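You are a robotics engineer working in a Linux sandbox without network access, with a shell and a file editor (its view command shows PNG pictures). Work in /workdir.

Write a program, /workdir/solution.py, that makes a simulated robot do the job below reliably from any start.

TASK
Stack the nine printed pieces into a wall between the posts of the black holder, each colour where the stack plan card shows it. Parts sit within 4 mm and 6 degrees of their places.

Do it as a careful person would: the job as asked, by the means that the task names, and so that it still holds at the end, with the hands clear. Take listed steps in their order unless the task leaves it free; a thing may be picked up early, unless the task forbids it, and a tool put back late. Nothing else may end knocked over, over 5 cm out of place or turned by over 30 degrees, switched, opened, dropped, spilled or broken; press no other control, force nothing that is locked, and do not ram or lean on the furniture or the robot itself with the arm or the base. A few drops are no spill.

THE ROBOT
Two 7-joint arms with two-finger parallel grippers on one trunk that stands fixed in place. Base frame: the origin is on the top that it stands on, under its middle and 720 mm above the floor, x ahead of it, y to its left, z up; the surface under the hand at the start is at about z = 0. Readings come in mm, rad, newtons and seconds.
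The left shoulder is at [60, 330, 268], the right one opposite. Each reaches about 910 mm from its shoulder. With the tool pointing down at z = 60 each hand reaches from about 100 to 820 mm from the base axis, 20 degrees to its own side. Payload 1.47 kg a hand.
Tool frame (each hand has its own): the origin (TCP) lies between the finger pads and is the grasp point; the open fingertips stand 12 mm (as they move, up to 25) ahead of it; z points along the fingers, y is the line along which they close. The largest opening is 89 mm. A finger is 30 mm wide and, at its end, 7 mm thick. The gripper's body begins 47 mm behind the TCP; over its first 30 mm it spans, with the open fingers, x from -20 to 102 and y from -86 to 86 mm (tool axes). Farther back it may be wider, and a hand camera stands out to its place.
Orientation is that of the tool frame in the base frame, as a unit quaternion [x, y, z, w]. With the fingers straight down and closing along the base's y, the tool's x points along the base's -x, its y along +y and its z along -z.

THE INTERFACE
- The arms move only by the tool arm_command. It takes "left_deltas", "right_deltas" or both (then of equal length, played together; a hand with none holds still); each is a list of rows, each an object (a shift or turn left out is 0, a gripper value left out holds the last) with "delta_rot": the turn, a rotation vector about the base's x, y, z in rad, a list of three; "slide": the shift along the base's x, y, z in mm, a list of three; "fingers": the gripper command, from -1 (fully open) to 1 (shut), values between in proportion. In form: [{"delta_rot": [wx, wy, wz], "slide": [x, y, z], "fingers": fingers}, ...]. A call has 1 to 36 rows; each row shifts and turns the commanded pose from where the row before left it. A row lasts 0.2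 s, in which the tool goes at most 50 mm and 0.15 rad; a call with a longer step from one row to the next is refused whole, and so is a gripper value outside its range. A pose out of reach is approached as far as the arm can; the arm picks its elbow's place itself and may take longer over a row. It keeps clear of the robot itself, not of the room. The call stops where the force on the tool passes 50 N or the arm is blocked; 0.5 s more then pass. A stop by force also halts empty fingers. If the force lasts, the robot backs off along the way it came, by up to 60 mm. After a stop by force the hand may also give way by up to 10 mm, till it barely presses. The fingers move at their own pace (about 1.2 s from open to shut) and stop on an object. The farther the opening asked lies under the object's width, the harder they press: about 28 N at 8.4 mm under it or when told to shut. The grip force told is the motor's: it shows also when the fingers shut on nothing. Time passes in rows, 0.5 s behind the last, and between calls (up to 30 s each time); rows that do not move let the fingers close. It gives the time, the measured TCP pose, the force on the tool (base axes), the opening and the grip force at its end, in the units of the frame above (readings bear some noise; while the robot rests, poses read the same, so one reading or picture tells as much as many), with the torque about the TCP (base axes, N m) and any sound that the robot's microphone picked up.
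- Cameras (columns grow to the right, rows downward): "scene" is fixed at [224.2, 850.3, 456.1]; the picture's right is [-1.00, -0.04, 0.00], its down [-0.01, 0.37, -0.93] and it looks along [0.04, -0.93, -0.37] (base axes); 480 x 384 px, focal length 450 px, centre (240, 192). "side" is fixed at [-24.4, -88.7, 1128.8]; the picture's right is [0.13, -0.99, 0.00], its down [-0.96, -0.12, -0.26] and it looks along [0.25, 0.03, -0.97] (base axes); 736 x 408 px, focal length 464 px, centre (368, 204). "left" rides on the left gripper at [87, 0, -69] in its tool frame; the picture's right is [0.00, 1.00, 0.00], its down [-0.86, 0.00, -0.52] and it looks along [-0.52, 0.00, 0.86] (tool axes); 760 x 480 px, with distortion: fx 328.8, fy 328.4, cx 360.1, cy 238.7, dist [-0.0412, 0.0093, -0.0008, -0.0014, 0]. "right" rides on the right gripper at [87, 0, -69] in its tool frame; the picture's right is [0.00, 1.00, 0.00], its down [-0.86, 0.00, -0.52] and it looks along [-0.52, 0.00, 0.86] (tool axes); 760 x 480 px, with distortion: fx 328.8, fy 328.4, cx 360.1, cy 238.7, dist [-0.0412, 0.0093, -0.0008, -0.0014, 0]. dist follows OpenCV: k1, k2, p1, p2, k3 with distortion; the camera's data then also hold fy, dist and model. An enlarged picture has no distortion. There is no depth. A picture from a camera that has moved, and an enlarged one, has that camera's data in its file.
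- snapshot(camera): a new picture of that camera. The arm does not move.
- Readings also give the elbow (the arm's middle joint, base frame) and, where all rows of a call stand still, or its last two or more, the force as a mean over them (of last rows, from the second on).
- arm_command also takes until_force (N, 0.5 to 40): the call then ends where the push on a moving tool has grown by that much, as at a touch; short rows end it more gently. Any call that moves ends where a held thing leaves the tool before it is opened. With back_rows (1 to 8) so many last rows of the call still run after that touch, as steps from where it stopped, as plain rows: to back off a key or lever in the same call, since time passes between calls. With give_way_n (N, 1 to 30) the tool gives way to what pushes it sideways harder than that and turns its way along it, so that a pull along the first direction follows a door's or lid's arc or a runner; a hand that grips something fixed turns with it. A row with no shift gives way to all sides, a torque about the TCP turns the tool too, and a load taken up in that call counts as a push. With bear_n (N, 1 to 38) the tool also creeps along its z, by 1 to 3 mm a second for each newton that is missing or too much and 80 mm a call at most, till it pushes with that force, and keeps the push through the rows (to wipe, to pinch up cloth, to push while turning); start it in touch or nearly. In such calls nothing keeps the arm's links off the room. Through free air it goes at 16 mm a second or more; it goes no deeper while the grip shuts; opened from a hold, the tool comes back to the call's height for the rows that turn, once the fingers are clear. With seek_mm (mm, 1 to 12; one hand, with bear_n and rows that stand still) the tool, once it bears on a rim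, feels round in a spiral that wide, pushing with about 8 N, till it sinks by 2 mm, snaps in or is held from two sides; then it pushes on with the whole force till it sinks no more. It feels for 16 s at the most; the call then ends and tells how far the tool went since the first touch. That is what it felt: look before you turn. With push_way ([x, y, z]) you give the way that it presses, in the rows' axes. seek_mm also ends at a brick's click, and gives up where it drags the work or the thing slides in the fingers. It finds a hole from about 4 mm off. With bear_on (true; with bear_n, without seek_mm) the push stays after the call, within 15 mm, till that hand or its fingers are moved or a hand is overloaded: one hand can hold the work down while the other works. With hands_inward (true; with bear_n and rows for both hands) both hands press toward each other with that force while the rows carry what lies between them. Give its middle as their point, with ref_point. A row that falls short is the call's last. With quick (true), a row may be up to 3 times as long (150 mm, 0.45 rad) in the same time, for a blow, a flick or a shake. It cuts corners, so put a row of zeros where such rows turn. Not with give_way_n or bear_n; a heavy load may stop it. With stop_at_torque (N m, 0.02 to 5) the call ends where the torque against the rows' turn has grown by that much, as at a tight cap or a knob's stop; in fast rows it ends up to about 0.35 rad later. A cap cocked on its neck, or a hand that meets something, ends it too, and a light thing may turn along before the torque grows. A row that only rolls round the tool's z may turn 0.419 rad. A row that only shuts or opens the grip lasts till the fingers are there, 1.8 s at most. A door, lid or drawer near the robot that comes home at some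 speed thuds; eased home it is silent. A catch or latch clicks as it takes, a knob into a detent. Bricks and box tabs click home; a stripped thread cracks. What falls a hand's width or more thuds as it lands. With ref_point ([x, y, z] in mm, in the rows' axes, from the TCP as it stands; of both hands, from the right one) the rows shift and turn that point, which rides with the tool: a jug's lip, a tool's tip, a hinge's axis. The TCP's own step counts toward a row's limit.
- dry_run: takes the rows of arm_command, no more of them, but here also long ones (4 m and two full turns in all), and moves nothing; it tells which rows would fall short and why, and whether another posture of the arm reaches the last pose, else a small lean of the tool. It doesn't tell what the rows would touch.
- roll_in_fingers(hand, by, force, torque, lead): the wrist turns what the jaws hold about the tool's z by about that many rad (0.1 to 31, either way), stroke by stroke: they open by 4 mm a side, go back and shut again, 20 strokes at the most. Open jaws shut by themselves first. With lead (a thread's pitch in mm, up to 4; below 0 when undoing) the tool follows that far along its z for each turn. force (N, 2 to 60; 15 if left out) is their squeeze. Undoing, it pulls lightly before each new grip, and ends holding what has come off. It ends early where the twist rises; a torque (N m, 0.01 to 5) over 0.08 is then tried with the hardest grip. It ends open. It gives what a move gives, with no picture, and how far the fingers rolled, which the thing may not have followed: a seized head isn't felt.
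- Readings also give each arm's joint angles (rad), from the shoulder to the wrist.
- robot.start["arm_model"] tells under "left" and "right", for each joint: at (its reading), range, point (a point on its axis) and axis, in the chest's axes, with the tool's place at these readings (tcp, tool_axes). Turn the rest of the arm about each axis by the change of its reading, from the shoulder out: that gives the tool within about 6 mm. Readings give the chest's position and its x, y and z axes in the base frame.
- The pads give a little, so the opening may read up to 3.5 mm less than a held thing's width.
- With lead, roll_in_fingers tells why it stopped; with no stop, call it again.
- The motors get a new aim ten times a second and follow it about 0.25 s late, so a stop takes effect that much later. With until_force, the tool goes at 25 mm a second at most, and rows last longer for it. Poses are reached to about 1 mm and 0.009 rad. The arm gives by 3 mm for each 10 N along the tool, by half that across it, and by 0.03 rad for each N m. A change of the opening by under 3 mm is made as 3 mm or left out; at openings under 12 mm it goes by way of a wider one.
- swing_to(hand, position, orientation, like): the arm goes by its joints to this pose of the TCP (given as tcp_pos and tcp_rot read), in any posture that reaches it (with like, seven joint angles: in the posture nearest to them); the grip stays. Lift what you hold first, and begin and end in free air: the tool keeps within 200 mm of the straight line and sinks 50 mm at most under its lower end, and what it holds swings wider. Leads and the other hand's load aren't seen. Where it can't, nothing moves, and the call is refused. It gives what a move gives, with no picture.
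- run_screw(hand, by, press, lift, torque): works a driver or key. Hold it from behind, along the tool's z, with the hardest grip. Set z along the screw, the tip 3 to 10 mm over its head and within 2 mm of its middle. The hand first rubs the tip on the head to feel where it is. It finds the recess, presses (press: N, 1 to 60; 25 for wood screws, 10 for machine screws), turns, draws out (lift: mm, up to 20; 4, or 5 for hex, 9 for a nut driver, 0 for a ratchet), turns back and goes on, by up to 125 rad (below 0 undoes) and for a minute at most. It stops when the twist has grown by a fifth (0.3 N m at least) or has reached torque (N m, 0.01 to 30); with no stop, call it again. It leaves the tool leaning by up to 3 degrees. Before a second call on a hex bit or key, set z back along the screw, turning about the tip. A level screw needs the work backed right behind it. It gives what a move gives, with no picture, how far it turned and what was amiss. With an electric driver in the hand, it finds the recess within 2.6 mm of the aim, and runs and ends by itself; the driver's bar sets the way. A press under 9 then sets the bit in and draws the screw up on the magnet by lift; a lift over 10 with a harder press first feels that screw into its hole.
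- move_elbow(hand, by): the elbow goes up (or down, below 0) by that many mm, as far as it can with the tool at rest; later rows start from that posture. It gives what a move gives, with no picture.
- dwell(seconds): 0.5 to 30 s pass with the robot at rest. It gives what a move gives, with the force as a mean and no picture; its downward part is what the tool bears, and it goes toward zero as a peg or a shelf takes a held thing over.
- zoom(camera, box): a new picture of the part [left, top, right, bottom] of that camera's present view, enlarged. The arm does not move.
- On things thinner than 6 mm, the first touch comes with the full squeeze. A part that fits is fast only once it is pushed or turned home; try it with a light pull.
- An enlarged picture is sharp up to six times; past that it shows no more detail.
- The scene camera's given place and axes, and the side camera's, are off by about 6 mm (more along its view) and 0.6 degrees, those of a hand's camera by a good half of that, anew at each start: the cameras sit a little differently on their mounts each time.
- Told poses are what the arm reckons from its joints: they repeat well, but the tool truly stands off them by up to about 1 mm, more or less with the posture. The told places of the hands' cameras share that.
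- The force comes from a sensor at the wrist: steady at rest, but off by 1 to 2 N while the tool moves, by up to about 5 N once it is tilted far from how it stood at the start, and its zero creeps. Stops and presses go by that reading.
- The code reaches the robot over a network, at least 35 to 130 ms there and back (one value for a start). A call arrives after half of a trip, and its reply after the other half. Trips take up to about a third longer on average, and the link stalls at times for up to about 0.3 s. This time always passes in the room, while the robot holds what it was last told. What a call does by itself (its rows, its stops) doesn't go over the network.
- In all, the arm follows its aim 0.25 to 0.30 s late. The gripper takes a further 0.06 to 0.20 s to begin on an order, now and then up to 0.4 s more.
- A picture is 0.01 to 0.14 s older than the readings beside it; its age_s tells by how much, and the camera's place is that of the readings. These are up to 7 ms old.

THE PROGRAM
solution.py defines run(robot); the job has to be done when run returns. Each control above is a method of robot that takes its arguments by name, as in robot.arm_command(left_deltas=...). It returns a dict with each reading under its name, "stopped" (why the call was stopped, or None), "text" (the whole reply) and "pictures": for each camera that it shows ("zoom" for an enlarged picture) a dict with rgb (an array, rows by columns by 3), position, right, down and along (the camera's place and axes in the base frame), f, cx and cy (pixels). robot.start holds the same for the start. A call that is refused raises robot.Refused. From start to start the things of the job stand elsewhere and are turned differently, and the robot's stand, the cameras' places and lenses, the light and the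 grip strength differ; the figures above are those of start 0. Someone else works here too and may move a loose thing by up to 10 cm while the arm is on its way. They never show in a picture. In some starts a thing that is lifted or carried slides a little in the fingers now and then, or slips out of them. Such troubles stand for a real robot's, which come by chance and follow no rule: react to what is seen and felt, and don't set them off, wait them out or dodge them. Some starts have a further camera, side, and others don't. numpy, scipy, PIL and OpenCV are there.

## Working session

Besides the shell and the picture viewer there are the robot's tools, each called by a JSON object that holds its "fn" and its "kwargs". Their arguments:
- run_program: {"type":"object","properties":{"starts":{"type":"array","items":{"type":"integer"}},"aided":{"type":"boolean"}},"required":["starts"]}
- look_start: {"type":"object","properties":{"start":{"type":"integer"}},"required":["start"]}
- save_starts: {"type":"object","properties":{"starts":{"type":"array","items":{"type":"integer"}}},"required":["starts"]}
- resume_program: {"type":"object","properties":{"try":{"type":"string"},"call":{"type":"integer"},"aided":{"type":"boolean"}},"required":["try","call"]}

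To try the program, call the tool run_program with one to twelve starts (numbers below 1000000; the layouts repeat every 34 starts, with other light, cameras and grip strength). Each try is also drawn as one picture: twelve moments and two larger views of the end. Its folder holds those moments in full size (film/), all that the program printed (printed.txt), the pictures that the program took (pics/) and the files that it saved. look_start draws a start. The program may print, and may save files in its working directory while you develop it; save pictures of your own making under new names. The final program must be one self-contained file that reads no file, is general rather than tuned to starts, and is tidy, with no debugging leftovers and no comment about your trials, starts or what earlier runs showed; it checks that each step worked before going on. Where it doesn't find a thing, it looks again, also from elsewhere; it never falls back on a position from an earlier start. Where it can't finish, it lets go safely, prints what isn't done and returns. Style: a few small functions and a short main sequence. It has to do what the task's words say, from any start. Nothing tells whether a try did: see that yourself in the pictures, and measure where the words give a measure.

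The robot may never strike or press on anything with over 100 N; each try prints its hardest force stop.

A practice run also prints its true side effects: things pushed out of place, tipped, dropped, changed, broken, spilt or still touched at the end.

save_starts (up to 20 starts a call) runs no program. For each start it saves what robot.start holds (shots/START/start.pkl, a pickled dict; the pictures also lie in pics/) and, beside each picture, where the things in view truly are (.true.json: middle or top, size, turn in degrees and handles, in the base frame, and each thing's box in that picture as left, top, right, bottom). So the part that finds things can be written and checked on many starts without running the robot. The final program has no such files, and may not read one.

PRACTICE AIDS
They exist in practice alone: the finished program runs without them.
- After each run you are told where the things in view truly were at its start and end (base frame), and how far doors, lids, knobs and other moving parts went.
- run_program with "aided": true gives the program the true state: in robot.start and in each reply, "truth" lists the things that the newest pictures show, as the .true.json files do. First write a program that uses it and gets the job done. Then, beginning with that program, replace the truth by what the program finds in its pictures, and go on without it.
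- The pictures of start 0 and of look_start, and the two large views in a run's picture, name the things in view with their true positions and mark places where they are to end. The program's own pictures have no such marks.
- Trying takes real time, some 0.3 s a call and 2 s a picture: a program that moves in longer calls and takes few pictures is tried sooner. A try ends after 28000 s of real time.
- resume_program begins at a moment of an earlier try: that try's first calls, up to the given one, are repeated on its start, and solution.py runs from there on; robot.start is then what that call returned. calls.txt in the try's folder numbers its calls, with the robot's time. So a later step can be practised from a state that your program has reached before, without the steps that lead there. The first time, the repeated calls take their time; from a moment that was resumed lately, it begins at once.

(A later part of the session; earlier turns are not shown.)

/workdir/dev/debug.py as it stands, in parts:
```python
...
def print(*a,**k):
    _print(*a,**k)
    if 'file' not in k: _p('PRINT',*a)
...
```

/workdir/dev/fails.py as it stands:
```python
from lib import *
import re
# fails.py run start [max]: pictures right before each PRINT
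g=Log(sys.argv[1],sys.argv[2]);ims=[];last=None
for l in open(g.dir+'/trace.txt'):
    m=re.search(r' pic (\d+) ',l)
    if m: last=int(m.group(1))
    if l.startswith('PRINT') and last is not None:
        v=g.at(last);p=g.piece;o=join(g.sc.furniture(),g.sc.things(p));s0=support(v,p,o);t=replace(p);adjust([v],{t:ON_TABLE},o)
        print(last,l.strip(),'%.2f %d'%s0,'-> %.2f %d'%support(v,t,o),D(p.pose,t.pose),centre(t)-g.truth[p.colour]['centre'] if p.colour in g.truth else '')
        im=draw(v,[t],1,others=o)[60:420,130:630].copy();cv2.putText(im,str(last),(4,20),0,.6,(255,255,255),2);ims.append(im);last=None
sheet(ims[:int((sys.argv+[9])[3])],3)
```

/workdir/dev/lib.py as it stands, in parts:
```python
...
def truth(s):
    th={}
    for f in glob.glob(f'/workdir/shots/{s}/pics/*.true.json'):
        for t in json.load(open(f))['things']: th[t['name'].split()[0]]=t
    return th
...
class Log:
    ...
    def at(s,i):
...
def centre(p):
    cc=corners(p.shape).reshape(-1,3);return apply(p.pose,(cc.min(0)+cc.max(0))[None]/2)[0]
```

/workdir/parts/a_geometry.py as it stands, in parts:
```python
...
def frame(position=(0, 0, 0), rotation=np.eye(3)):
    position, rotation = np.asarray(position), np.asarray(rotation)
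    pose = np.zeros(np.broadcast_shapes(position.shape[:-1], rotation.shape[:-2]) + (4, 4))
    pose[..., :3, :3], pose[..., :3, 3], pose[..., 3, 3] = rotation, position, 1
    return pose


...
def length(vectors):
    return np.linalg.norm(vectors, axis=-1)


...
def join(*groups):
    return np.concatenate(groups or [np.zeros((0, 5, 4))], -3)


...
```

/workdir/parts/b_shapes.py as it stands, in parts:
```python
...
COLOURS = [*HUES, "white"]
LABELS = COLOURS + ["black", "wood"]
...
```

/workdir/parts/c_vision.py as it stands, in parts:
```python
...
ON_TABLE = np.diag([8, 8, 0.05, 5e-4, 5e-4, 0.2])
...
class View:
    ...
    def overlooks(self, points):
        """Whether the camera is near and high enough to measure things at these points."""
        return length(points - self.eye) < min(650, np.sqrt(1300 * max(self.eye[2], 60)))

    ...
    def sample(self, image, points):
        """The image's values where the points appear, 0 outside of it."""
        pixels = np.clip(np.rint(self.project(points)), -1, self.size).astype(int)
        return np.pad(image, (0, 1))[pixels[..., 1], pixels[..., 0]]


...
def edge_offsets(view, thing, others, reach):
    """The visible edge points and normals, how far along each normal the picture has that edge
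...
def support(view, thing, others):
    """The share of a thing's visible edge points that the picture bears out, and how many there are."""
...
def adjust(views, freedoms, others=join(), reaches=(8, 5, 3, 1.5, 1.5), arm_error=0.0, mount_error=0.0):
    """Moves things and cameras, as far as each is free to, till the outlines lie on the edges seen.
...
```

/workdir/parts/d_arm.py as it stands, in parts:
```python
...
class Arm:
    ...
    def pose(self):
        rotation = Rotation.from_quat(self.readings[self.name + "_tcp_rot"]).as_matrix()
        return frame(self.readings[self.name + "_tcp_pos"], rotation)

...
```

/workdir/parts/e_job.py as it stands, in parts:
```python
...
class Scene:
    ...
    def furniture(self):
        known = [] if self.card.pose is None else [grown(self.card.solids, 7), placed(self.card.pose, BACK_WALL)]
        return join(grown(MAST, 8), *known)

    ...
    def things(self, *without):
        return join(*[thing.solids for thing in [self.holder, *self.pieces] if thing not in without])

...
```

{"fn": "run_program", "kwargs": {"starts": [0,1,2,3,4,5,6,7,8,9,10,11], "aided": true}}

```text
start 0: the program ran to its end; ended at 640 s after 343 calls; force stops 0; side effects: none; picture: runs/011_start0/film.png
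truly, at the start (base frame, mm): teal straight piece middle [460.0, 143.0, 14.0], turned -71.0 degrees; purple t-shaped piece middle [166.0, -403.0, 14.0], turned 24.0 degrees; orange l-shaped piece middle [328.0, 180.0, 14.0], turned 111.0 degrees; pink l-shaped piece middle [330.0, -452.0, 14.0], turned -109.0 degrees; red zigzag piece middle [174.0, -249.0, 14.0], turned -126.0 degrees; green zigzag piece middle [404.0, 315.0, 14.0], turned 5.0 degrees; blue t-shaped piece middle [238.0, 303.0, 14.0], turned 177.0 degrees; white l-shaped piece middle [349.0, -296.0, 14.0], turned 94.0 degrees; yellow square piece middle [173.0, 156.0, 14.0], turned 16.0 degrees; stack plan card middle [525.0, -181.0, 133.0], turned -88.0 degrees
truly, at the end (base frame, mm): teal straight piece middle [282.0, -7.0, 22.0], turned 90.0 degrees; purple t-shaped piece middle [166.0, -403.0, 14.0], turned 24.0 degrees; orange l-shaped piece middle [282.0, -106.0, 36.0], turned -90.0 degrees; pink l-shaped piece middle [282.0, -134.0, 36.0], turned -90.0 degrees; red zigzag piece middle [282.0, -50.0, 63.0], turned -90.0 degrees; green zigzag piece middle [404.0, 315.0, 14.0], turned 5.0 degrees; blue t-shaped piece middle [238.0, 303.0, 14.0], turned 177.0 degrees; white l-shaped piece middle [276.0, -446.0, 42.0], turned 151.0 degrees; yellow square piece middle [173.0, 156.0, 14.0], turned 16.0 degrees
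white piece: it is not where it was
white piece: it is not where it was
white piece: it is not where it was
white piece: it is not where it was
white piece: it is not where it was
white piece: it is not where it was
white piece: it is not where it was
white piece: it is not where it was
white piece: it is not where it was
white piece: it is not where it was
Not done: the white piece could not be stacked
real 855 s, cpu 95 s, 86 pictures

start 1: the program ran to its end; ended at 588 s after 314 calls; force stops 0; side effects: none; picture: runs/011_start1/film.png
truly, at the start (base frame, mm): teal straight piece middle [432.0, 141.0, 14.0], turned -87.0 degrees; purple t-shaped piece middle [142.0, -420.0, 14.0], turned -18.0 degrees; orange l-shaped piece middle [337.0, 193.0, 14.0], turned -26.0 degrees; pink l-shaped piece middle [393.0, -450.0, 14.0], turned -150.0 degrees; red zigzag piece middle [139.0, -208.0, 14.0], turned 126.0 degrees; green zigzag piece middle [375.0, 314.0, 14.0], turned -28.0 degrees; blue t-shaped piece middle [173.0, 313.0, 14.0], turned 153.0 degrees; white l-shaped piece middle [341.0, -275.0, 14.0], turned 132.0 degrees; yellow square piece middle [122.0, 154.0, 14.0], turned -90.0 degrees; filament reel middle [656.0, -320.0, 654.0], turned -90.0 degrees; stack plan card middle [567.0, -106.0, 133.0], turned -91.0 degrees; filament reel middle [656.0, -550.0, 654.0], turned -90.0 degrees
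truly, at the end (base frame, mm): teal straight piece middle [283.0, -8.0, 22.0], turned 90.0 degrees; purple t-shaped piece middle [142.0, -420.0, 14.0], turned -18.0 degrees; orange l-shaped piece middle [283.0, -106.0, 36.0], turned -90.0 degrees; pink l-shaped piece middle [282.0, -134.0, 36.0], turned -90.0 degrees; red zigzag piece middle [282.0, -50.0, 63.0], turned -90.0 degrees; green zigzag piece middle [375.0, 314.0, 14.0], turned -28.0 degrees; blue t-shaped piece middle [173.0, 313.0, 14.0], turned 153.0 degrees; white l-shaped piece middle [237.0, -415.0, 42.0], turned -145.0 degrees; yellow square piece middle [122.0, 154.0, 14.0], turned -90.0 degrees
white piece: it is not where it was
white piece: it is not where it was
white piece: it is not where it was
white piece: it is not where it was
white piece: it is not where it was
white piece: it is not where it was
white piece: it is not where it was
white piece: it is not where it was
white piece: it is not where it was
Not done: the white piece could not be stacked
real 777 s, cpu 87 s, 78 pictures

start 2: the program ran to its end; ended at 873 s after 499 calls; force stops 0; side effects: none; picture: runs/011_start2/film.png
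truly, at the start (base frame, mm): teal straight piece middle [398.0, 103.0, 14.0], turned -84.0 degrees; purple t-shaped piece middle [209.0, -393.0, 14.0], turned 30.0 degrees; orange l-shaped piece middle [315.0, 190.0, 14.0], turned 66.0 degrees; pink l-shaped piece middle [382.0, -403.0, 14.0], turned -70.0 degrees; red zigzag piece middle [154.0, -260.0, 14.0], turned -102.0 degrees; green zigzag piece middle [300.0, 350.0, 14.0], turned 6.0 degrees; blue t-shaped piece middle [203.0, 257.0, 14.0], turned 73.0 degrees; white l-shaped piece middle [329.0, -272.0, 14.0], turned 76.0 degrees; yellow square piece middle [145.0, 83.0, 14.0], turned -106.0 degrees; stack plan card middle [566.0, -43.0, 133.0], turned -93.0 degrees; tape roll middle [656.0, 410.0, 542.0], turned -90.0 degrees; filament reel middle [656.0, -320.0, 654.0], turned -90.0 degrees
truly, at the end (base frame, mm): teal straight piece middle [282.0, -8.0, 22.0], turned -91.0 degrees; purple t-shaped piece middle [282.0, 48.0, 50.0], turned -90.0 degrees; orange l-shaped piece middle [281.0, -106.0, 36.0], turned -90.0 degrees; pink l-shaped piece middle [282.0, -134.0, 36.0], turned -90.0 degrees; red zigzag piece middle [281.0, -50.0, 63.0], turned -90.0 degrees; green zigzag piece middle [282.0, -9.0, 77.0], turned -90.0 degrees; blue t-shaped piece middle [282.0, 34.0, 91.0], turned -90.0 degrees; white l-shaped piece middle [281.0, -78.0, 91.0], turned -90.0 degrees; yellow square piece middle [282.0, -148.0, 91.0], turned -90.0 degrees
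real 1183 s, cpu 116 s, 107 pictures

start 3: the program ran to its end; ended at 616 s after 348 calls; force stops 0; side effects: none; picture: runs/011_start3/film.png
truly, at the start (base frame, mm): teal straight piece middle [621.0, 220.0, 14.0], turned -125.0 degrees; purple t-shaped piece middle [160.0, 24.0, 14.0], turned 16.0 degrees; orange l-shaped piece middle [577.0, 303.0, 14.0], turned 48.0 degrees; pink l-shaped piece middle [231.0, -122.0, 14.0], turned 105.0 degrees; red zigzag piece middle [178.0, 160.0, 14.0], turned -118.0 degrees; green zigzag piece middle [683.0, 478.0, 14.0], turned -14.0 degrees; blue t-shaped piece middle [519.0, 547.0, 14.0], turned -70.0 degrees; white l-shaped piece middle [324.0, 1.0, 14.0], turned 99.0 degrees; yellow square piece middle [499.0, 361.0, 14.0], turned -114.0 degrees; stack plan card middle [584.0, -13.0, 133.0], turned -136.0 degrees
truly, at the end (base frame, mm): teal straight piece middle [406.0, 219.0, 22.0], turned 45.0 degrees; purple t-shaped piece middle [160.0, 24.0, 14.0], turned 16.0 degrees; orange l-shaped piece middle [337.0, 150.0, 36.0], turned -135.0 degrees; pink l-shaped piece middle [317.0, 130.0, 36.0], turned -135.0 degrees; red zigzag piece middle [377.0, 190.0, 63.0], turned -135.0 degrees; green zigzag piece middle [683.0, 478.0, 14.0], turned -14.0 degrees; blue t-shaped piece middle [519.0, 547.0, 14.0], turned -70.0 degrees; white l-shaped piece middle [189.0, 396.0, 42.0], turned -128.0 degrees; yellow square piece middle [499.0, 361.0, 14.0], turned -114.0 degrees
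white piece: it is not where it was
white piece: it is not where it was
white piece: it is not where it was
white piece: it is not where it was
white piece: it is not where it was
white piece: it is not where it was
white piece: it is not where it was
white piece: it is not where it was
white piece: it is not where it was
white piece: it is not where it was
Not done: the white piece could not be stacked
real 822 s, cpu 87 s, 83 pictures

start 4: the program ran to its end; ended at 610 s after 341 calls; force stops 0; side effects: none; picture: runs/011_start4/film.png
truly, at the start (base frame, mm): teal straight piece middle [436.0, 413.0, 14.0], turned -64.0 degrees; purple t-shaped piece middle [228.0, -118.0, 14.0], turned 24.0 degrees; orange l-shaped piece middle [373.0, 543.0, 14.0], turned 65.0 degrees; pink l-shaped piece middle [473.0, 5.0, 14.0], turned 97.0 degrees; red zigzag piece middle [130.0, 183.0, 14.0], turned -65.0 degrees; green zigzag piece middle [405.0, 697.0, 14.0], turned -128.0 degrees; blue t-shaped piece middle [138.0, 644.0, 14.0], turned -154.0 degrees; white l-shaped piece middle [360.0, 63.0, 14.0], turned 18.0 degrees; yellow square piece middle [205.0, 520.0, 14.0], turned -90.0 degrees
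truly, at the end (base frame, mm): teal straight piece middle [332.0, 342.0, 22.0], turned -90.0 degrees; purple t-shaped piece middle [228.0, -118.0, 14.0], turned 24.0 degrees; orange l-shaped piece middle [333.0, 244.0, 36.0], turned -90.0 degrees; pink l-shaped piece middle [332.0, 216.0, 36.0], turned -90.0 degrees; red zigzag piece middle [332.0, 300.0, 63.0], turned -90.0 degrees; green zigzag piece middle [405.0, 697.0, 14.0], turned -128.0 degrees; blue t-shaped piece middle [138.0, 644.0, 14.0], turned -154.0 degrees; white l-shaped piece middle [286.0, 84.0, 42.0], turned 155.0 degrees; yellow square piece middle [205.0, 520.0, 14.0], turned -90.0 degrees
white piece: it is not where it was
white piece: it is not where it was
white piece: it is not where it was
white piece: it is not where it was
white piece: it is not where it was
white piece: it is not where it was
white piece: it is not where it was
white piece: it is not where it was
white piece: it is not where it was
Not done: the white piece could not be stacked
real 784 s, cpu 79 s, 73 pictures

start 5: the program ran to its end; ended at 608 s after 327 calls; force stops 0; side effects: none; picture: runs/011_start5/film.png
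truly, at the start (base frame, mm): teal straight piece middle [464.0, 134.0, 14.0], turned -78.0 degrees; purple t-shaped piece middle [291.0, -457.0, 14.0], turned 32.0 degrees; orange l-shaped piece middle [380.0, 214.0, 14.0], turned 89.0 degrees; pink l-shaped piece middle [488.0, -381.0, 14.0], turned -71.0 degrees; red zigzag piece middle [325.0, -303.0, 14.0], turned -106.0 degrees; green zigzag piece middle [376.0, 341.0, 14.0], turned -12.0 degrees; blue t-shaped piece middle [281.0, 366.0, 14.0], turned 98.0 degrees; white l-shaped piece middle [451.0, -237.0, 14.0], turned 78.0 degrees; yellow square piece middle [170.0, 153.0, 14.0], turned -98.0 degrees; stack plan card middle [614.0, -33.0, 133.0], turned -90.0 degrees
truly, at the end (base frame, mm): teal straight piece middle [332.0, -8.0, 22.0], turned 90.0 degrees; purple t-shaped piece middle [291.0, -457.0, 14.0], turned 32.0 degrees; orange l-shaped piece middle [333.0, -106.0, 36.0], turned -90.0 degrees; pink l-shaped piece middle [333.0, -134.0, 36.0], turned -90.0 degrees; red zigzag piece middle [332.0, -50.0, 63.0], turned 89.0 degrees; green zigzag piece middle [376.0, 341.0, 14.0], turned -12.0 degrees; blue t-shaped piece middle [281.0, 366.0, 14.0], turned 98.0 degrees; white l-shaped piece middle [304.0, -350.0, 42.0], turned -180.0 degrees; yellow square piece middle [170.0, 153.0, 14.0], turned -98.0 degrees
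white piece: it is not where it was
white piece: it is not where it was
white piece: it is not where it was
white piece: it is not where it was
white piece: it is not where it was
white piece: it is not where it was
white piece: it is not where it was
white piece: it is not where it was
white piece: it is not where it was
Not done: the white piece could not be stacked
real 785 s, cpu 88 s, 80 pictures

start 6: the program ran to its end; ended at 1015 s after 572 calls; force stops 0; side effects: none; picture: runs/011_start6/film.png
truly, at the start (base frame, mm): teal straight piece middle [458.0, 42.0, 14.0], turned 79.0 degrees; purple t-shaped piece middle [202.0, -407.0, 14.0], turned 43.0 degrees; orange l-shaped piece middle [376.0, 173.0, 14.0], turned 170.0 degrees; pink l-shaped piece middle [486.0, -355.0, 14.0], turned -93.0 degrees; red zigzag piece middle [143.0, -190.0, 14.0], turned 100.0 degrees; green zigzag piece middle [383.0, 375.0, 14.0], turned 42.0 degrees; blue t-shaped piece middle [252.0, 327.0, 14.0], turned 120.0 degrees; white l-shaped piece middle [403.0, -236.0, 14.0], turned -178.0 degrees; yellow square piece middle [201.0, 194.0, 14.0], turned -71.0 degrees; tape roll middle [706.0, 410.0, 542.0], turned -90.0 degrees; stack plan card middle [626.0, -50.0, 133.0], turned -90.0 degrees
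truly, at the end (base frame, mm): teal straight piece middle [332.0, -8.0, 22.0], turned 90.0 degrees; purple t-shaped piece middle [332.0, 49.0, 50.0], turned -90.0 degrees; orange l-shaped piece middle [333.0, -106.0, 36.0], turned -90.0 degrees; pink l-shaped piece middle [332.0, -134.0, 36.0], turned -90.0 degrees; red zigzag piece middle [333.0, -50.0, 63.0], turned 90.0 degrees; green zigzag piece middle [332.0, -8.0, 77.0], turned -90.0 degrees; blue t-shaped piece middle [332.0, 33.0, 91.0], turned 90.0 degrees; white l-shaped piece middle [332.0, -78.0, 91.0], turned -90.0 degrees; yellow square piece middle [332.0, -148.0, 91.0], turned 90.0 degrees
orange piece: it is not where it was
blue piece: it does not go down into its slot
real 1315 s, cpu 132 s, 128 pictures

start 7: the program ran to its end; ended at 824 s after 480 calls; force stops 0; side effects: none; picture: runs/011_start7/film.png
truly, at the start (base frame, mm): teal straight piece middle [319.0, 43.0, 14.0], turned 122.0 degrees; purple t-shaped piece middle [481.0, -544.0, 14.0], turned 59.0 degrees; orange l-shaped piece middle [235.0, -6.0, 14.0], turned -148.0 degrees; pink l-shaped piece middle [776.0, -354.0, 14.0], turned -150.0 degrees; red zigzag piece middle [333.0, -437.0, 14.0], turned -8.0 degrees; green zigzag piece middle [183.0, 96.0, 14.0], turned 152.0 degrees; blue t-shaped piece middle [116.0, -98.0, 14.0], turned 50.0 degrees; white l-shaped piece middle [606.0, -301.0, 14.0], turned -7.0 degrees; yellow square piece middle [180.0, -171.0, 14.0], turned -45.0 degrees; stack plan card middle [584.0, -10.0, 133.0], turned -47.0 degrees
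truly, at the end (base frame, mm): teal straight piece middle [347.0, -159.0, 22.0], turned -45.0 degrees; purple t-shaped piece middle [307.0, -120.0, 50.0], turned -46.0 degrees; orange l-shaped piece middle [416.0, -229.0, 36.0], turned -45.0 degrees; pink l-shaped piece middle [435.0, -248.0, 36.0], turned -45.0 degrees; red zigzag piece middle [377.0, -189.0, 63.0], turned -45.0 degrees; green zigzag piece middle [347.0, -160.0, 77.0], turned 135.0 degrees; blue t-shaped piece middle [318.0, -130.0, 91.0], turned 135.0 degrees; white l-shaped piece middle [396.0, -208.0, 91.0], turned -45.0 degrees; yellow square piece middle [445.0, -259.0, 91.0], turned 135.0 degrees; tape roll middle [315.0, 400.0, 542.0], turned -45.0 degrees
real 1081 s, cpu 113 s, 110 pictures

start 8: the program ran to its end; ended at 869 s after 484 calls; force stops 0; side effects: none; picture: runs/011_start8/film.png
truly, at the start (base frame, mm): teal straight piece middle [474.0, 508.0, 14.0], turned -81.0 degrees; purple t-shaped piece middle [132.0, -121.0, 14.0], turned -87.0 degrees; orange l-shaped piece middle [395.0, 536.0, 14.0], turned 92.0 degrees; pink l-shaped piece middle [443.0, -90.0, 14.0], turned 68.0 degrees; red zigzag piece middle [158.0, 119.0, 14.0], turned -116.0 degrees; green zigzag piece middle [344.0, 672.0, 14.0], turned 31.0 degrees; blue t-shaped piece middle [156.0, 629.0, 14.0], turned 77.0 degrees; white l-shaped piece middle [388.0, 85.0, 14.0], turned -159.0 degrees; yellow square piece middle [220.0, 471.0, 14.0], turned 37.0 degrees; stack plan card middle [617.0, 275.0, 133.0], turned -88.0 degrees
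truly, at the end (base frame, mm): teal straight piece middle [332.0, 342.0, 22.0], turned 90.0 degrees; purple t-shaped piece middle [332.0, 398.0, 50.0], turned -90.0 degrees; orange l-shaped piece middle [332.0, 244.0, 36.0], turned -90.0 degrees; pink l-shaped piece middle [333.0, 216.0, 36.0], turned -90.0 degrees; red zigzag piece middle [333.0, 300.0, 63.0], turned -90.0 degrees; green zigzag piece middle [332.0, 342.0, 77.0], turned 90.0 degrees; blue t-shaped piece middle [334.0, 383.0, 91.0], turned -90.0 degrees; white l-shaped piece middle [333.0, 272.0, 91.0], turned -90.0 degrees; yellow square piece middle [332.0, 202.0, 91.0], turned 90.0 degrees
pink piece: it is not where it was
white piece: it is not where it was
real 1129 s, cpu 111 s, 106 pictures

start 9: the program ran to its end; ended at 847 s after 483 calls; force stops 0; side effects: none; picture: runs/011_start9/film.png
truly, at the start (base frame, mm): teal straight piece middle [646.0, 246.0, 14.0], turned -127.0 degrees; purple t-shaped piece middle [75.0, 118.0, 14.0], turned -126.0 degrees; orange l-shaped piece middle [576.0, 332.0, 14.0], turned 59.0 degrees; pink l-shaped piece middle [122.0, -136.0, 14.0], turned -148.0 degrees; red zigzag piece middle [213.0, 215.0, 14.0], turned -127.0 degrees; green zigzag piece middle [649.0, 497.0, 14.0], turned -85.0 degrees; blue t-shaped piece middle [529.0, 535.0, 14.0], turned 19.0 degrees; white l-shaped piece middle [275.0, -39.0, 14.0], turned 70.0 degrees; yellow square piece middle [364.0, 437.0, 14.0], turned -146.0 degrees; stack plan card middle [584.0, -16.0, 133.0], turned -136.0 degrees
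truly, at the end (base frame, mm): teal straight piece middle [406.0, 219.0, 22.0], turned 45.0 degrees; purple t-shaped piece middle [446.0, 258.0, 50.0], turned -135.0 degrees; orange l-shaped piece middle [336.0, 150.0, 36.0], turned -135.0 degrees; pink l-shaped piece middle [317.0, 130.0, 36.0], turned -135.0 degrees; red zigzag piece middle [376.0, 189.0, 63.0], turned 45.0 degrees; green zigzag piece middle [406.0, 219.0, 77.0], turned 45.0 degrees; blue t-shaped piece middle [435.0, 248.0, 91.0], turned -135.0 degrees; white l-shaped piece middle [356.0, 170.0, 91.0], turned -135.0 degrees; yellow square piece middle [307.0, 120.0, 91.0], turned 45.0 degrees; filament reel middle [450.0, -266.0, 654.0], turned -135.0 degrees
real 1133 s, cpu 106 s, 107 pictures

start 10: the program ran to its end; ended at 929 s after 529 calls; force stops 0; side effects: none; picture: runs/011_start10/film.png
truly, at the start (base frame, mm): teal straight piece middle [457.0, 356.0, 14.0], turned 137.0 degrees; purple t-shaped piece middle [198.0, -124.0, 14.0], turned 164.0 degrees; orange l-shaped piece middle [348.0, 413.0, 14.0], turned 82.0 degrees; pink l-shaped piece middle [485.0, -184.0, 14.0], turned -28.0 degrees; red zigzag piece middle [177.0, 54.0, 14.0], turned 29.0 degrees; green zigzag piece middle [515.0, 497.0, 14.0], turned -9.0 degrees; blue t-shaped piece middle [156.0, 526.0, 14.0], turned 82.0 degrees; white l-shaped piece middle [464.0, -1.0, 14.0], turned 73.0 degrees; yellow square piece middle [202.0, 397.0, 14.0], turned -96.0 degrees; stack plan card middle [626.0, 200.0, 133.0], turned -90.0 degrees; filament reel middle [706.0, -70.0, 654.0], turned -90.0 degrees
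truly, at the end (base frame, mm): teal straight piece middle [332.0, 242.0, 22.0], turned -90.0 degrees; purple t-shaped piece middle [333.0, 298.0, 50.0], turned -90.0 degrees; orange l-shaped piece middle [332.0, 144.0, 36.0], turned -90.0 degrees; pink l-shaped piece middle [332.0, 116.0, 36.0], turned -90.0 degrees; red zigzag piece middle [333.0, 200.0, 63.0], turned 90.0 degrees; green zigzag piece middle [333.0, 242.0, 77.0], turned -90.0 degrees; blue t-shaped piece middle [332.0, 284.0, 91.0], turned 90.0 degrees; white l-shaped piece middle [332.0, 172.0, 91.0], turned -90.0 degrees; yellow square piece middle [332.0, 102.0, 91.0], turned -90.0 degrees
real 1216 s, cpu 116 s, 108 pictures

start 11: the program ran to its end; ended at 669 s after 424 calls; force stops 0; side effects: wall a is still touched; picture: runs/011_start11/film.png
truly, at the start (base frame, mm): teal straight piece middle [415.0, 195.0, 14.0], turned -49.0 degrees; purple t-shaped piece middle [288.0, -487.0, 14.0], turned 6.0 degrees; orange l-shaped piece middle [310.0, 203.0, 14.0], turned 86.0 degrees; pink l-shaped piece middle [397.0, -434.0, 14.0], turned -65.0 degrees; red zigzag piece middle [94.0, -132.0, 14.0], turned -120.0 degrees; green zigzag piece middle [304.0, 323.0, 14.0], turned 38.0 degrees; blue t-shaped piece middle [177.0, 310.0, 14.0], turned 158.0 degrees; white l-shaped piece middle [381.0, -270.0, 14.0], turned 86.0 degrees; yellow square piece middle [174.0, 183.0, 14.0], turned -12.0 degrees; stack plan card middle [567.0, -152.0, 133.0], turned -87.0 degrees
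truly, at the end (base frame, mm): teal straight piece middle [50.0, -688.0, 303.0], turned -92.0 degrees; purple t-shaped piece middle [288.0, -487.0, 14.0], turned 6.0 degrees; orange l-shaped piece middle [310.0, 203.0, 14.0], turned 86.0 degrees; pink l-shaped piece middle [397.0, -434.0, 14.0], turned -65.0 degrees; red zigzag piece middle [94.0, -132.0, 14.0], turned -120.0 degrees; green zigzag piece middle [304.0, 323.0, 14.0], turned 38.0 degrees; blue t-shaped piece middle [177.0, 310.0, 14.0], turned 158.0 degrees; white l-shaped piece middle [381.0, -270.0, 14.0], turned 86.0 degrees; yellow square piece middle [174.0, 183.0, 14.0], turned -12.0 degrees
the wall or the held piece is not as expected
teal piece: it does not go down into its slot
the wall or the held piece is not as expected
teal piece: it does not go down into its slot
the wall or the held piece is not as expected
teal piece: it does not go down into its slot
the wall or the held piece is not as expected
teal piece: it does not go down into its slot
the wall or the held piece is not as expected
teal piece: it does not go down into its slot
the wall or the held piece is not as expected
teal piece: it does not go down into its slot
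the wall or the held piece is not as expected
teal piece: it does not go down into its slot
the wall or the held piece is not as expected
teal piece: it does not go down into its slot
Not done: the teal piece could not be stacked
real 995 s, cpu 101 s, 118 pictures
```

View /workdir/runs/011_start2/film.png

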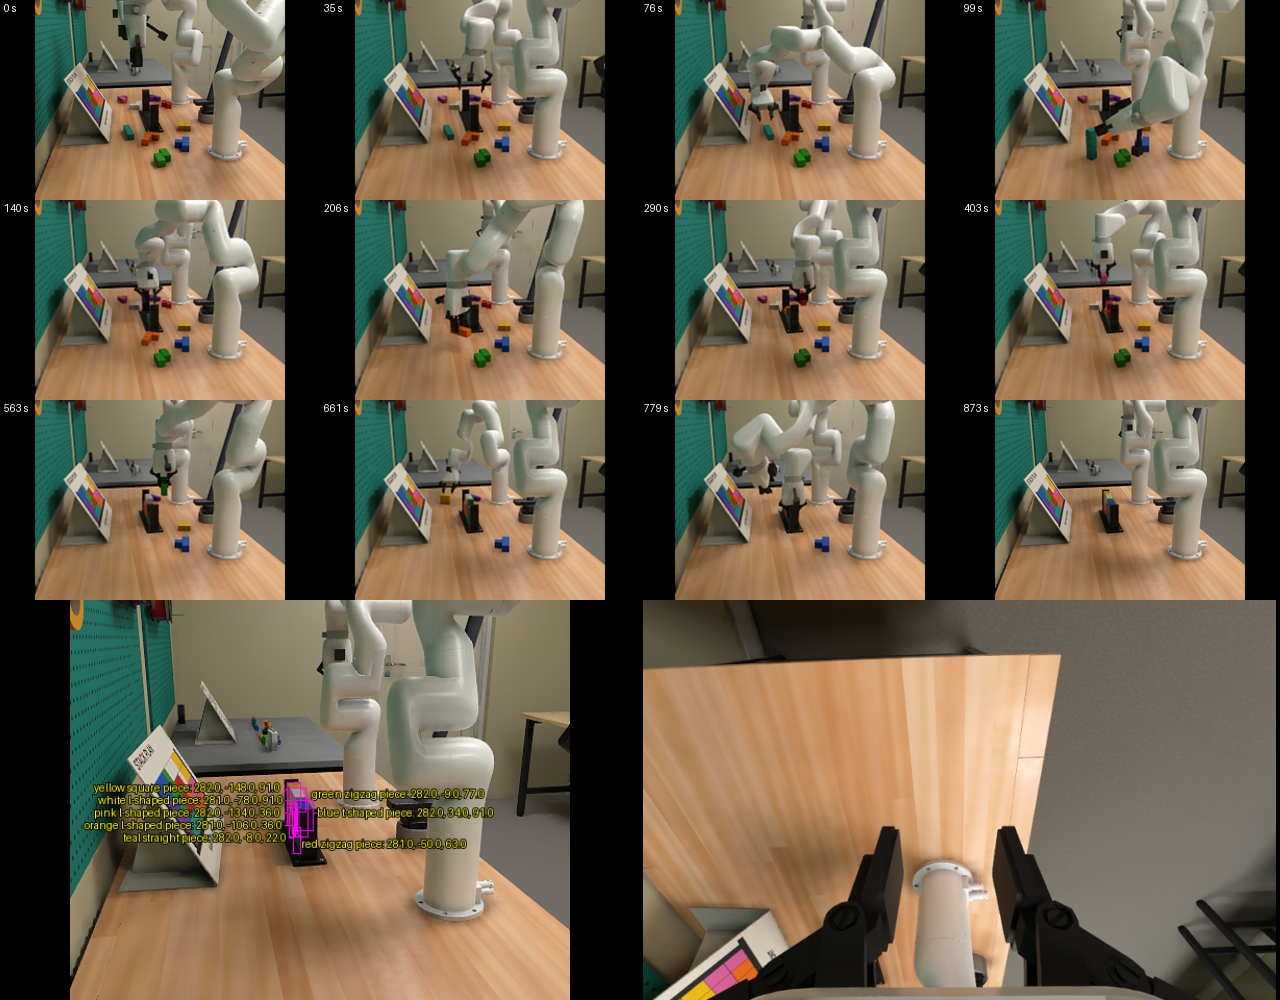

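```bash
cd /workdir; grep -E "MOUNT|PLAN|PRINT|MEASURE" runs/011_start11/trace.txt | cut -c1-220 | head -12; for s in 0 1 3; do grep -E "PLAN white|PRINT" runs/011_start$s/trace.txt | head -4; done; python dev/fails.py 11 0 3
```

```text
MOUNT left [-1.78 -3.83 -1.97 -0.54  0.19 -0.12] holder [268.18 -51.42  -0.02  -0.    -0.   -89.92]
MOUNT right [-1.36  1.64 -2.24  0.09  0.39 -0.4 ] holder [267.34 -51.07  -0.05  -0.    -0.01 -89.8 ]
PLAN teal right cost 17.3 at [415.08 194.64  13.57] tilt 30 w 27.2 -> [ 188.72 -451.34   55.6 ] 60
PLAN teal right cost 15.5 at [ 188.09 -450.3    55.62] tilt 45 w 27.2 -> [387.48 -90.66  13.57] 45
PLAN teal right cost 4.2 at [387.65 -91.42  13.56] tilt 0 w 27.2 -> wall 0
      MEASURE 2 change(tool) [ 0.64 -2.18  1.58  0.21 -0.32 -0.04] slot off [  9.22 -57.28  26.83   0.12   0.07  -0.  ] vs truth [ 1.49  0.94 -1.63] DOUBT ['black']
PRINT the wall or the held piece is not as expected
      MEASURE 2 change(tool) [-0.52  1.05  0.2   0.07 -0.22 -0.14] slot off [-0.01 -1.1  18.03  0.2   0.29  0.14] vs truth [ 1.06  0.09 -1.42] DOUBT ['black']
      MEASURE 2 change(tool) [ 0.33 -0.18 -0.22  0.   -0.29 -0.22] slot off [-0.1   0.65  5.46  0.12  0.18  0.36] vs truth [ 0.97  0.84 -1.  ] DOUBT ['black']
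      MEASURE 2 change(tool) [ 0.1  -0.27 -0.14  0.03  0.11  0.02] slot off [-0.32  0.08  5.39  0.07  0.15 -0.15] vs truth [ 0.74  0.27 -1.07] DOUBT ['black']
      MEASURE 2 change(tool) [ 1.17  0.54 -0.14 -0.01 -0.17  0.  ] slot off [ 0.51  0.27  5.64 -0.11  0.16  0.01] vs truth [ 0.58  0.46 -0.82] DOUBT ['black']
PRINT teal piece: it does not go down into its slot
PLAN white right cost 18.4 at [ 341.77 -289.93   13.66] tilt 45 w 27.2 -> [ 282.33 -449.76   34.49] 45
PRINT white piece: it is not where it was
PLAN white right cost 7.0 at [ 282.64 -449.19   34.49] tilt 45 w 27.2 -> wall 45
PRINT white piece: it is not where it was
PLAN white right cost 18.8 at [ 330.42 -275.51   13.62] tilt 45 w 27.2 -> [ 242.28 -410.75   34.45] 45
PLAN white right cost 7.1 at [ 240.16 -409.04   34.48] tilt 45 w 27.2 -> wall 45
PRINT white piece: it is not where it was
PLAN white right cost 7.1 at [ 242.38 -410.75   34.48] tilt 45 w 27.2 -> wall 45
PLAN white right cost 21.9 at [317.35   6.65  13.62] tilt 45 w 27.2 -> [193.02 402.11  34.51] 45
PRINT white piece: it is not where it was
PLAN white left cost 6.9 at [194.21 401.4   34.51] tilt 45 w 27.2 -> wall 45
PRINT white piece: it is not where it was
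67 PRINT white piece: it is not where it was 0.67 126 -> 0.74 125 [-0.8  0.4  0.   0.   0.  -0.2] [-0.6  0.1 -0.5]
69 PRINT white piece: it is not where it was 0.00 66 -> 0.00 114 [ 1.2 -0.4 -0.   0.   0.  -3.6] [ 1.9  0.1 -0.5]
71 PRINT white piece: it is not where it was 0.00 66 -> 0.00 72 [ 2.2 -0.9 -0.   0.   0.  -3.2] [ 2.9  0.  -0.5]
73 PRINT white piece: it is not where it was 0.00 66 -> 0.00 72 [ 2.2 -1.1 -0.   0.   0.  -3.7] [ 2.3 -0.6 -0.5]
75 PRINT white piece: it is not where it was 0.00 66 -> 0.03 132 [ 3.6  0.4 -0.   0.  -0.  -7.3] [ 4.4  1.2 -0.5]
77 PRINT white piece: it is not where it was 0.00 66 -> 0.00 72 [ 2.  -1.2 -0.   0.   0.  -3. ] [ 2.6 -0.4 -0.5]
79 PRINT white piece: it is not where it was 0.00 66 -> 0.00 72 [ 1.3 -1.2 -0.   0.  -0.  -3.1] [ 1.8 -0.3 -0.5]
81 PRINT white piece: it is not where it was 0.00 66 -> 0.00 114 [ 0.7 -0.3 -0.   0.   0.  -3.4] [ 1.3  0.5 -0.5]
83 PRINT white piece: it is not where it was 0.00 66 -> 0.00 72 [ 1.8 -1.  -0.   0.   0.  -3.3] [ 2.2 -0.3 -0.5]
85 PRINT white piece: it is not where it was 0.00 66 -> 0.00 72 [ 1.6 -0.7 -0.   0.   0.  -3.5] [ 2.6  0.2 -0.5]
```

View /workdir/dev/m.png

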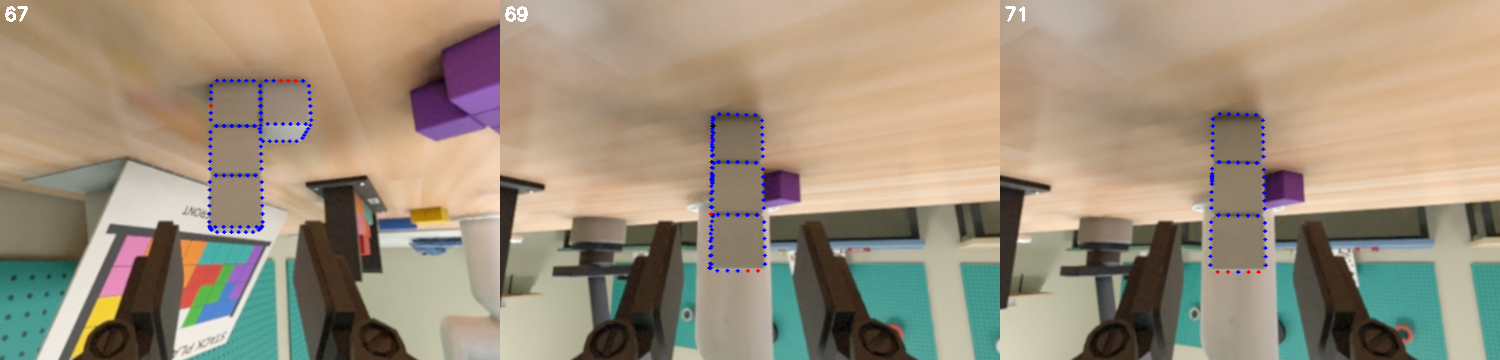

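```bash
cd /workdir; cat > dev/t8.py <<'EOF'
from lib import *
# colours of interiors + edge share, right and wrong poses
R=[];C={c:[] for c in COLOURS+['wood']};rng=np.random.default_rng(0)
for st in sys.argv[2:]:
  g=Log(sys.argv[1],st)
  for i,e in enumerate(g.L):
    if 'confirm' not in e['where']: continue
    v=g.at(i);sc=g.sc;hsv=cv2.cvtColor(v.rgb,cv2.COLOR_RGB2HSV)
    for p in sc.pieces:
      if p.seated or not v.overlooks(p.pose[:3,3]) or p.colour not in g.truth: continue
      o=join(sc.furniture(),sc.things(p))
      if support(v,p,o)[1]<30: continue
      t=replace(p);adjust([v],{t:ON_TABLE},o);err=length(centre(t)-g.truth[p.colour]['centre'])
      if err>6: continue
      def f(t,key):
        pts,n,off,noise=edge_offsets(v,t,o,1.5)
        if len(pts)<20: return 0,0,0
        q=pts-3*n
        if key: C[key].append(np.c_[tuple(v.sample(hsv[...,k],q) for k in range(3))])
        return (abs(off)<2*noise).mean(),(v.sample(v.labels,q)==LABELS.index(p.colour)).mean(),len(pts)
      a=rng.uniform(0,7);d=np.array([np.cos(a),np.sin(a),0])
      R.append((int(st),i,COLOURS.index(p.colour),p is g.piece,length(t.pose[:3,3]-v.eye),err,*f(t,p.colour),*f(replace(t,pose=frame(12*d)@t.pose),0),*f(replace(t,pose=frame(90*d)@t.pose),'wood')))
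pickle.dump((np.array(R),C),open(f'/tmp/t8_{sys.argv[2]}.pkl','wb'))
EOF
cd dev; (python t8.py 11 0 1 2 3 4 5 & python t8.py 11 6 7 8 9 10 11; wait); cat > t8b.py <<'EOF'
from lib import *
np.set_printoptions(precision=2)
A=[pickle.load(open(f'/tmp/t8_{k}.pkl','rb')) for k in(0,6)];R=np.vstack([a[0] for a in A]);R=R[R[:,8]>0]
for k,c in enumerate(COLOURS):
    r=R[R[:,2]==k];print(c.ljust(6),len(r),'edge',np.percentile(r[:,6],[0,1,5,50]),'own',np.percentile(r[:,7],[0,1,5,50]),'| 12mm',np.percentile(r[:,9],[50,95,100]),'| 90mm',np.percentile(r[:,12],[50,95,100]),'err',np.percentile(r[r[:,3]>0,5],[50,90,100]))
np.set_printoptions(precision=2)
for c in COLOURS+['wood']:
    L=A[0][1][c]+A[1][1][c];m=np.array([np.median(np.c_[(x[:,0]+(180 if c in('red','pink') else 0))%360,x[:,1:]],0) for x in L]);print(c.ljust(6),*[np.percentile(m[:,k],[0,2,50,98,100]) for k in range(3)])
EOF
python t8b.py
```

```text
pink   69 edge [0.85 0.87 0.9  0.98] own [0.28 0.45 0.62 1.  ] | 12mm [0.13 0.39 0.47] | 90mm [0.05 0.22 0.43] err [0.89 2.32 3.25]
red    56 edge [0.77 0.77 0.79 0.97] own [0.84 0.84 0.89 0.99] | 12mm [0.16 0.38 0.46] | 90mm [0.05 0.31 0.37] err [1.11 2.48 3.8 ]
orange 71 edge [0.77 0.84 0.88 0.98] own [0.5  0.53 0.57 0.99] | 12mm [0.16 0.4  0.55] | 90mm [0.07 0.25 0.41] err [1.41 2.67 3.67]
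yellow 70 edge [0.7  0.72 0.81 0.95] own [0.18 0.2  0.36 0.82] | 12mm [0.19 0.44 0.48] | 90mm [0.04 0.34 0.6 ] err [1.23 2.1  2.61]
green  55 edge [0.78 0.81 0.84 0.97] own [0.78 0.8  0.85 0.99] | 12mm [0.18 0.46 0.53] | 90mm [0.04 0.2  0.5 ] err [1.3  2.11 2.32]
teal   66 edge [0.83 0.86 0.92 1.  ] own [0.72 0.79 0.83 0.98] | 12mm [0.14 0.47 0.6 ] | 90mm [0.1  0.32 0.46] err [1.31 2.09 3.14]
blue   65 edge [0.7  0.76 0.86 0.95] own [0.65 0.69 0.73 0.95] | 12mm [0.22 0.46 0.5 ] | 90mm [0.07 0.32 0.55] err [1.47 2.67 3.43]
purple 110 edge [0.76 0.77 0.88 0.96] own [0.27 0.32 0.55 0.82] | 12mm [0.27 0.51 0.58] | 90mm [0.07 0.3  0.58] err [1.31 2.15 3.22]
white  131 edge [0.59 0.73 0.83 0.95] own [0.   0.   0.   0.71] | 12mm [0.21 0.42 0.67] | 90mm [0.11 0.29 0.54] err [1.66 2.89 4.61]
pink   [151.36 151.81 156.31 172.3  172.5 ] [0.52 0.53 0.59 0.69 0.7 ] [ 82.01  88.63 134.09 186.7  189.89]
red    [182.56 183.11 183.92 184.91 185.39] [0.73 0.74 0.89 0.95 0.96] [ 69.17  73.52 126.03 178.43 189.09]
orange [16.38 17.51 21.45 24.59 24.95] [0.77 0.79 0.92 0.97 0.98] [ 85.3   98.63 166.51 224.95 231.82]
yellow [33.16 34.04 43.58 46.9  47.54] [0.75 0.78 0.94 0.99 0.99] [ 79.82  95.27 157.65 222.11 233.42]
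green  [ 92.18  93.18 113.21 115.44 116.18] [0.5  0.66 0.85 0.9  0.9 ] [ 37.12  38.34  92.46 144.64 153.25]
teal   [151.76 152.77 170.3  174.69 175.98] [0.62 0.66 0.78 0.85 0.88] [ 48.69  51.47 110.46 141.61 143.89]
blue   [216.69 216.98 219.33 223.57 224.12] [0.58 0.59 0.72 0.83 0.85] [ 38.45  44.46  92.16 168.73 174.77]
purple [269.43 270.71 288.51 308.89 314.47] [0.5  0.53 0.64 0.71 0.73] [ 30.86  33.1   71.42 153.56 174.7 ]
white  [ 28.03  29.78  36.62  91.18 111.5 ] [0.04 0.05 0.23 0.42 0.42] [ 73.38  79.86 126.06 194.68 202.77]
wood   [  4.6   25.77  29.7   52.59 341.97] [0.05 0.2  0.46 0.61 0.95] [ 12.16  50.19 164.41 218.62 242.48]
```

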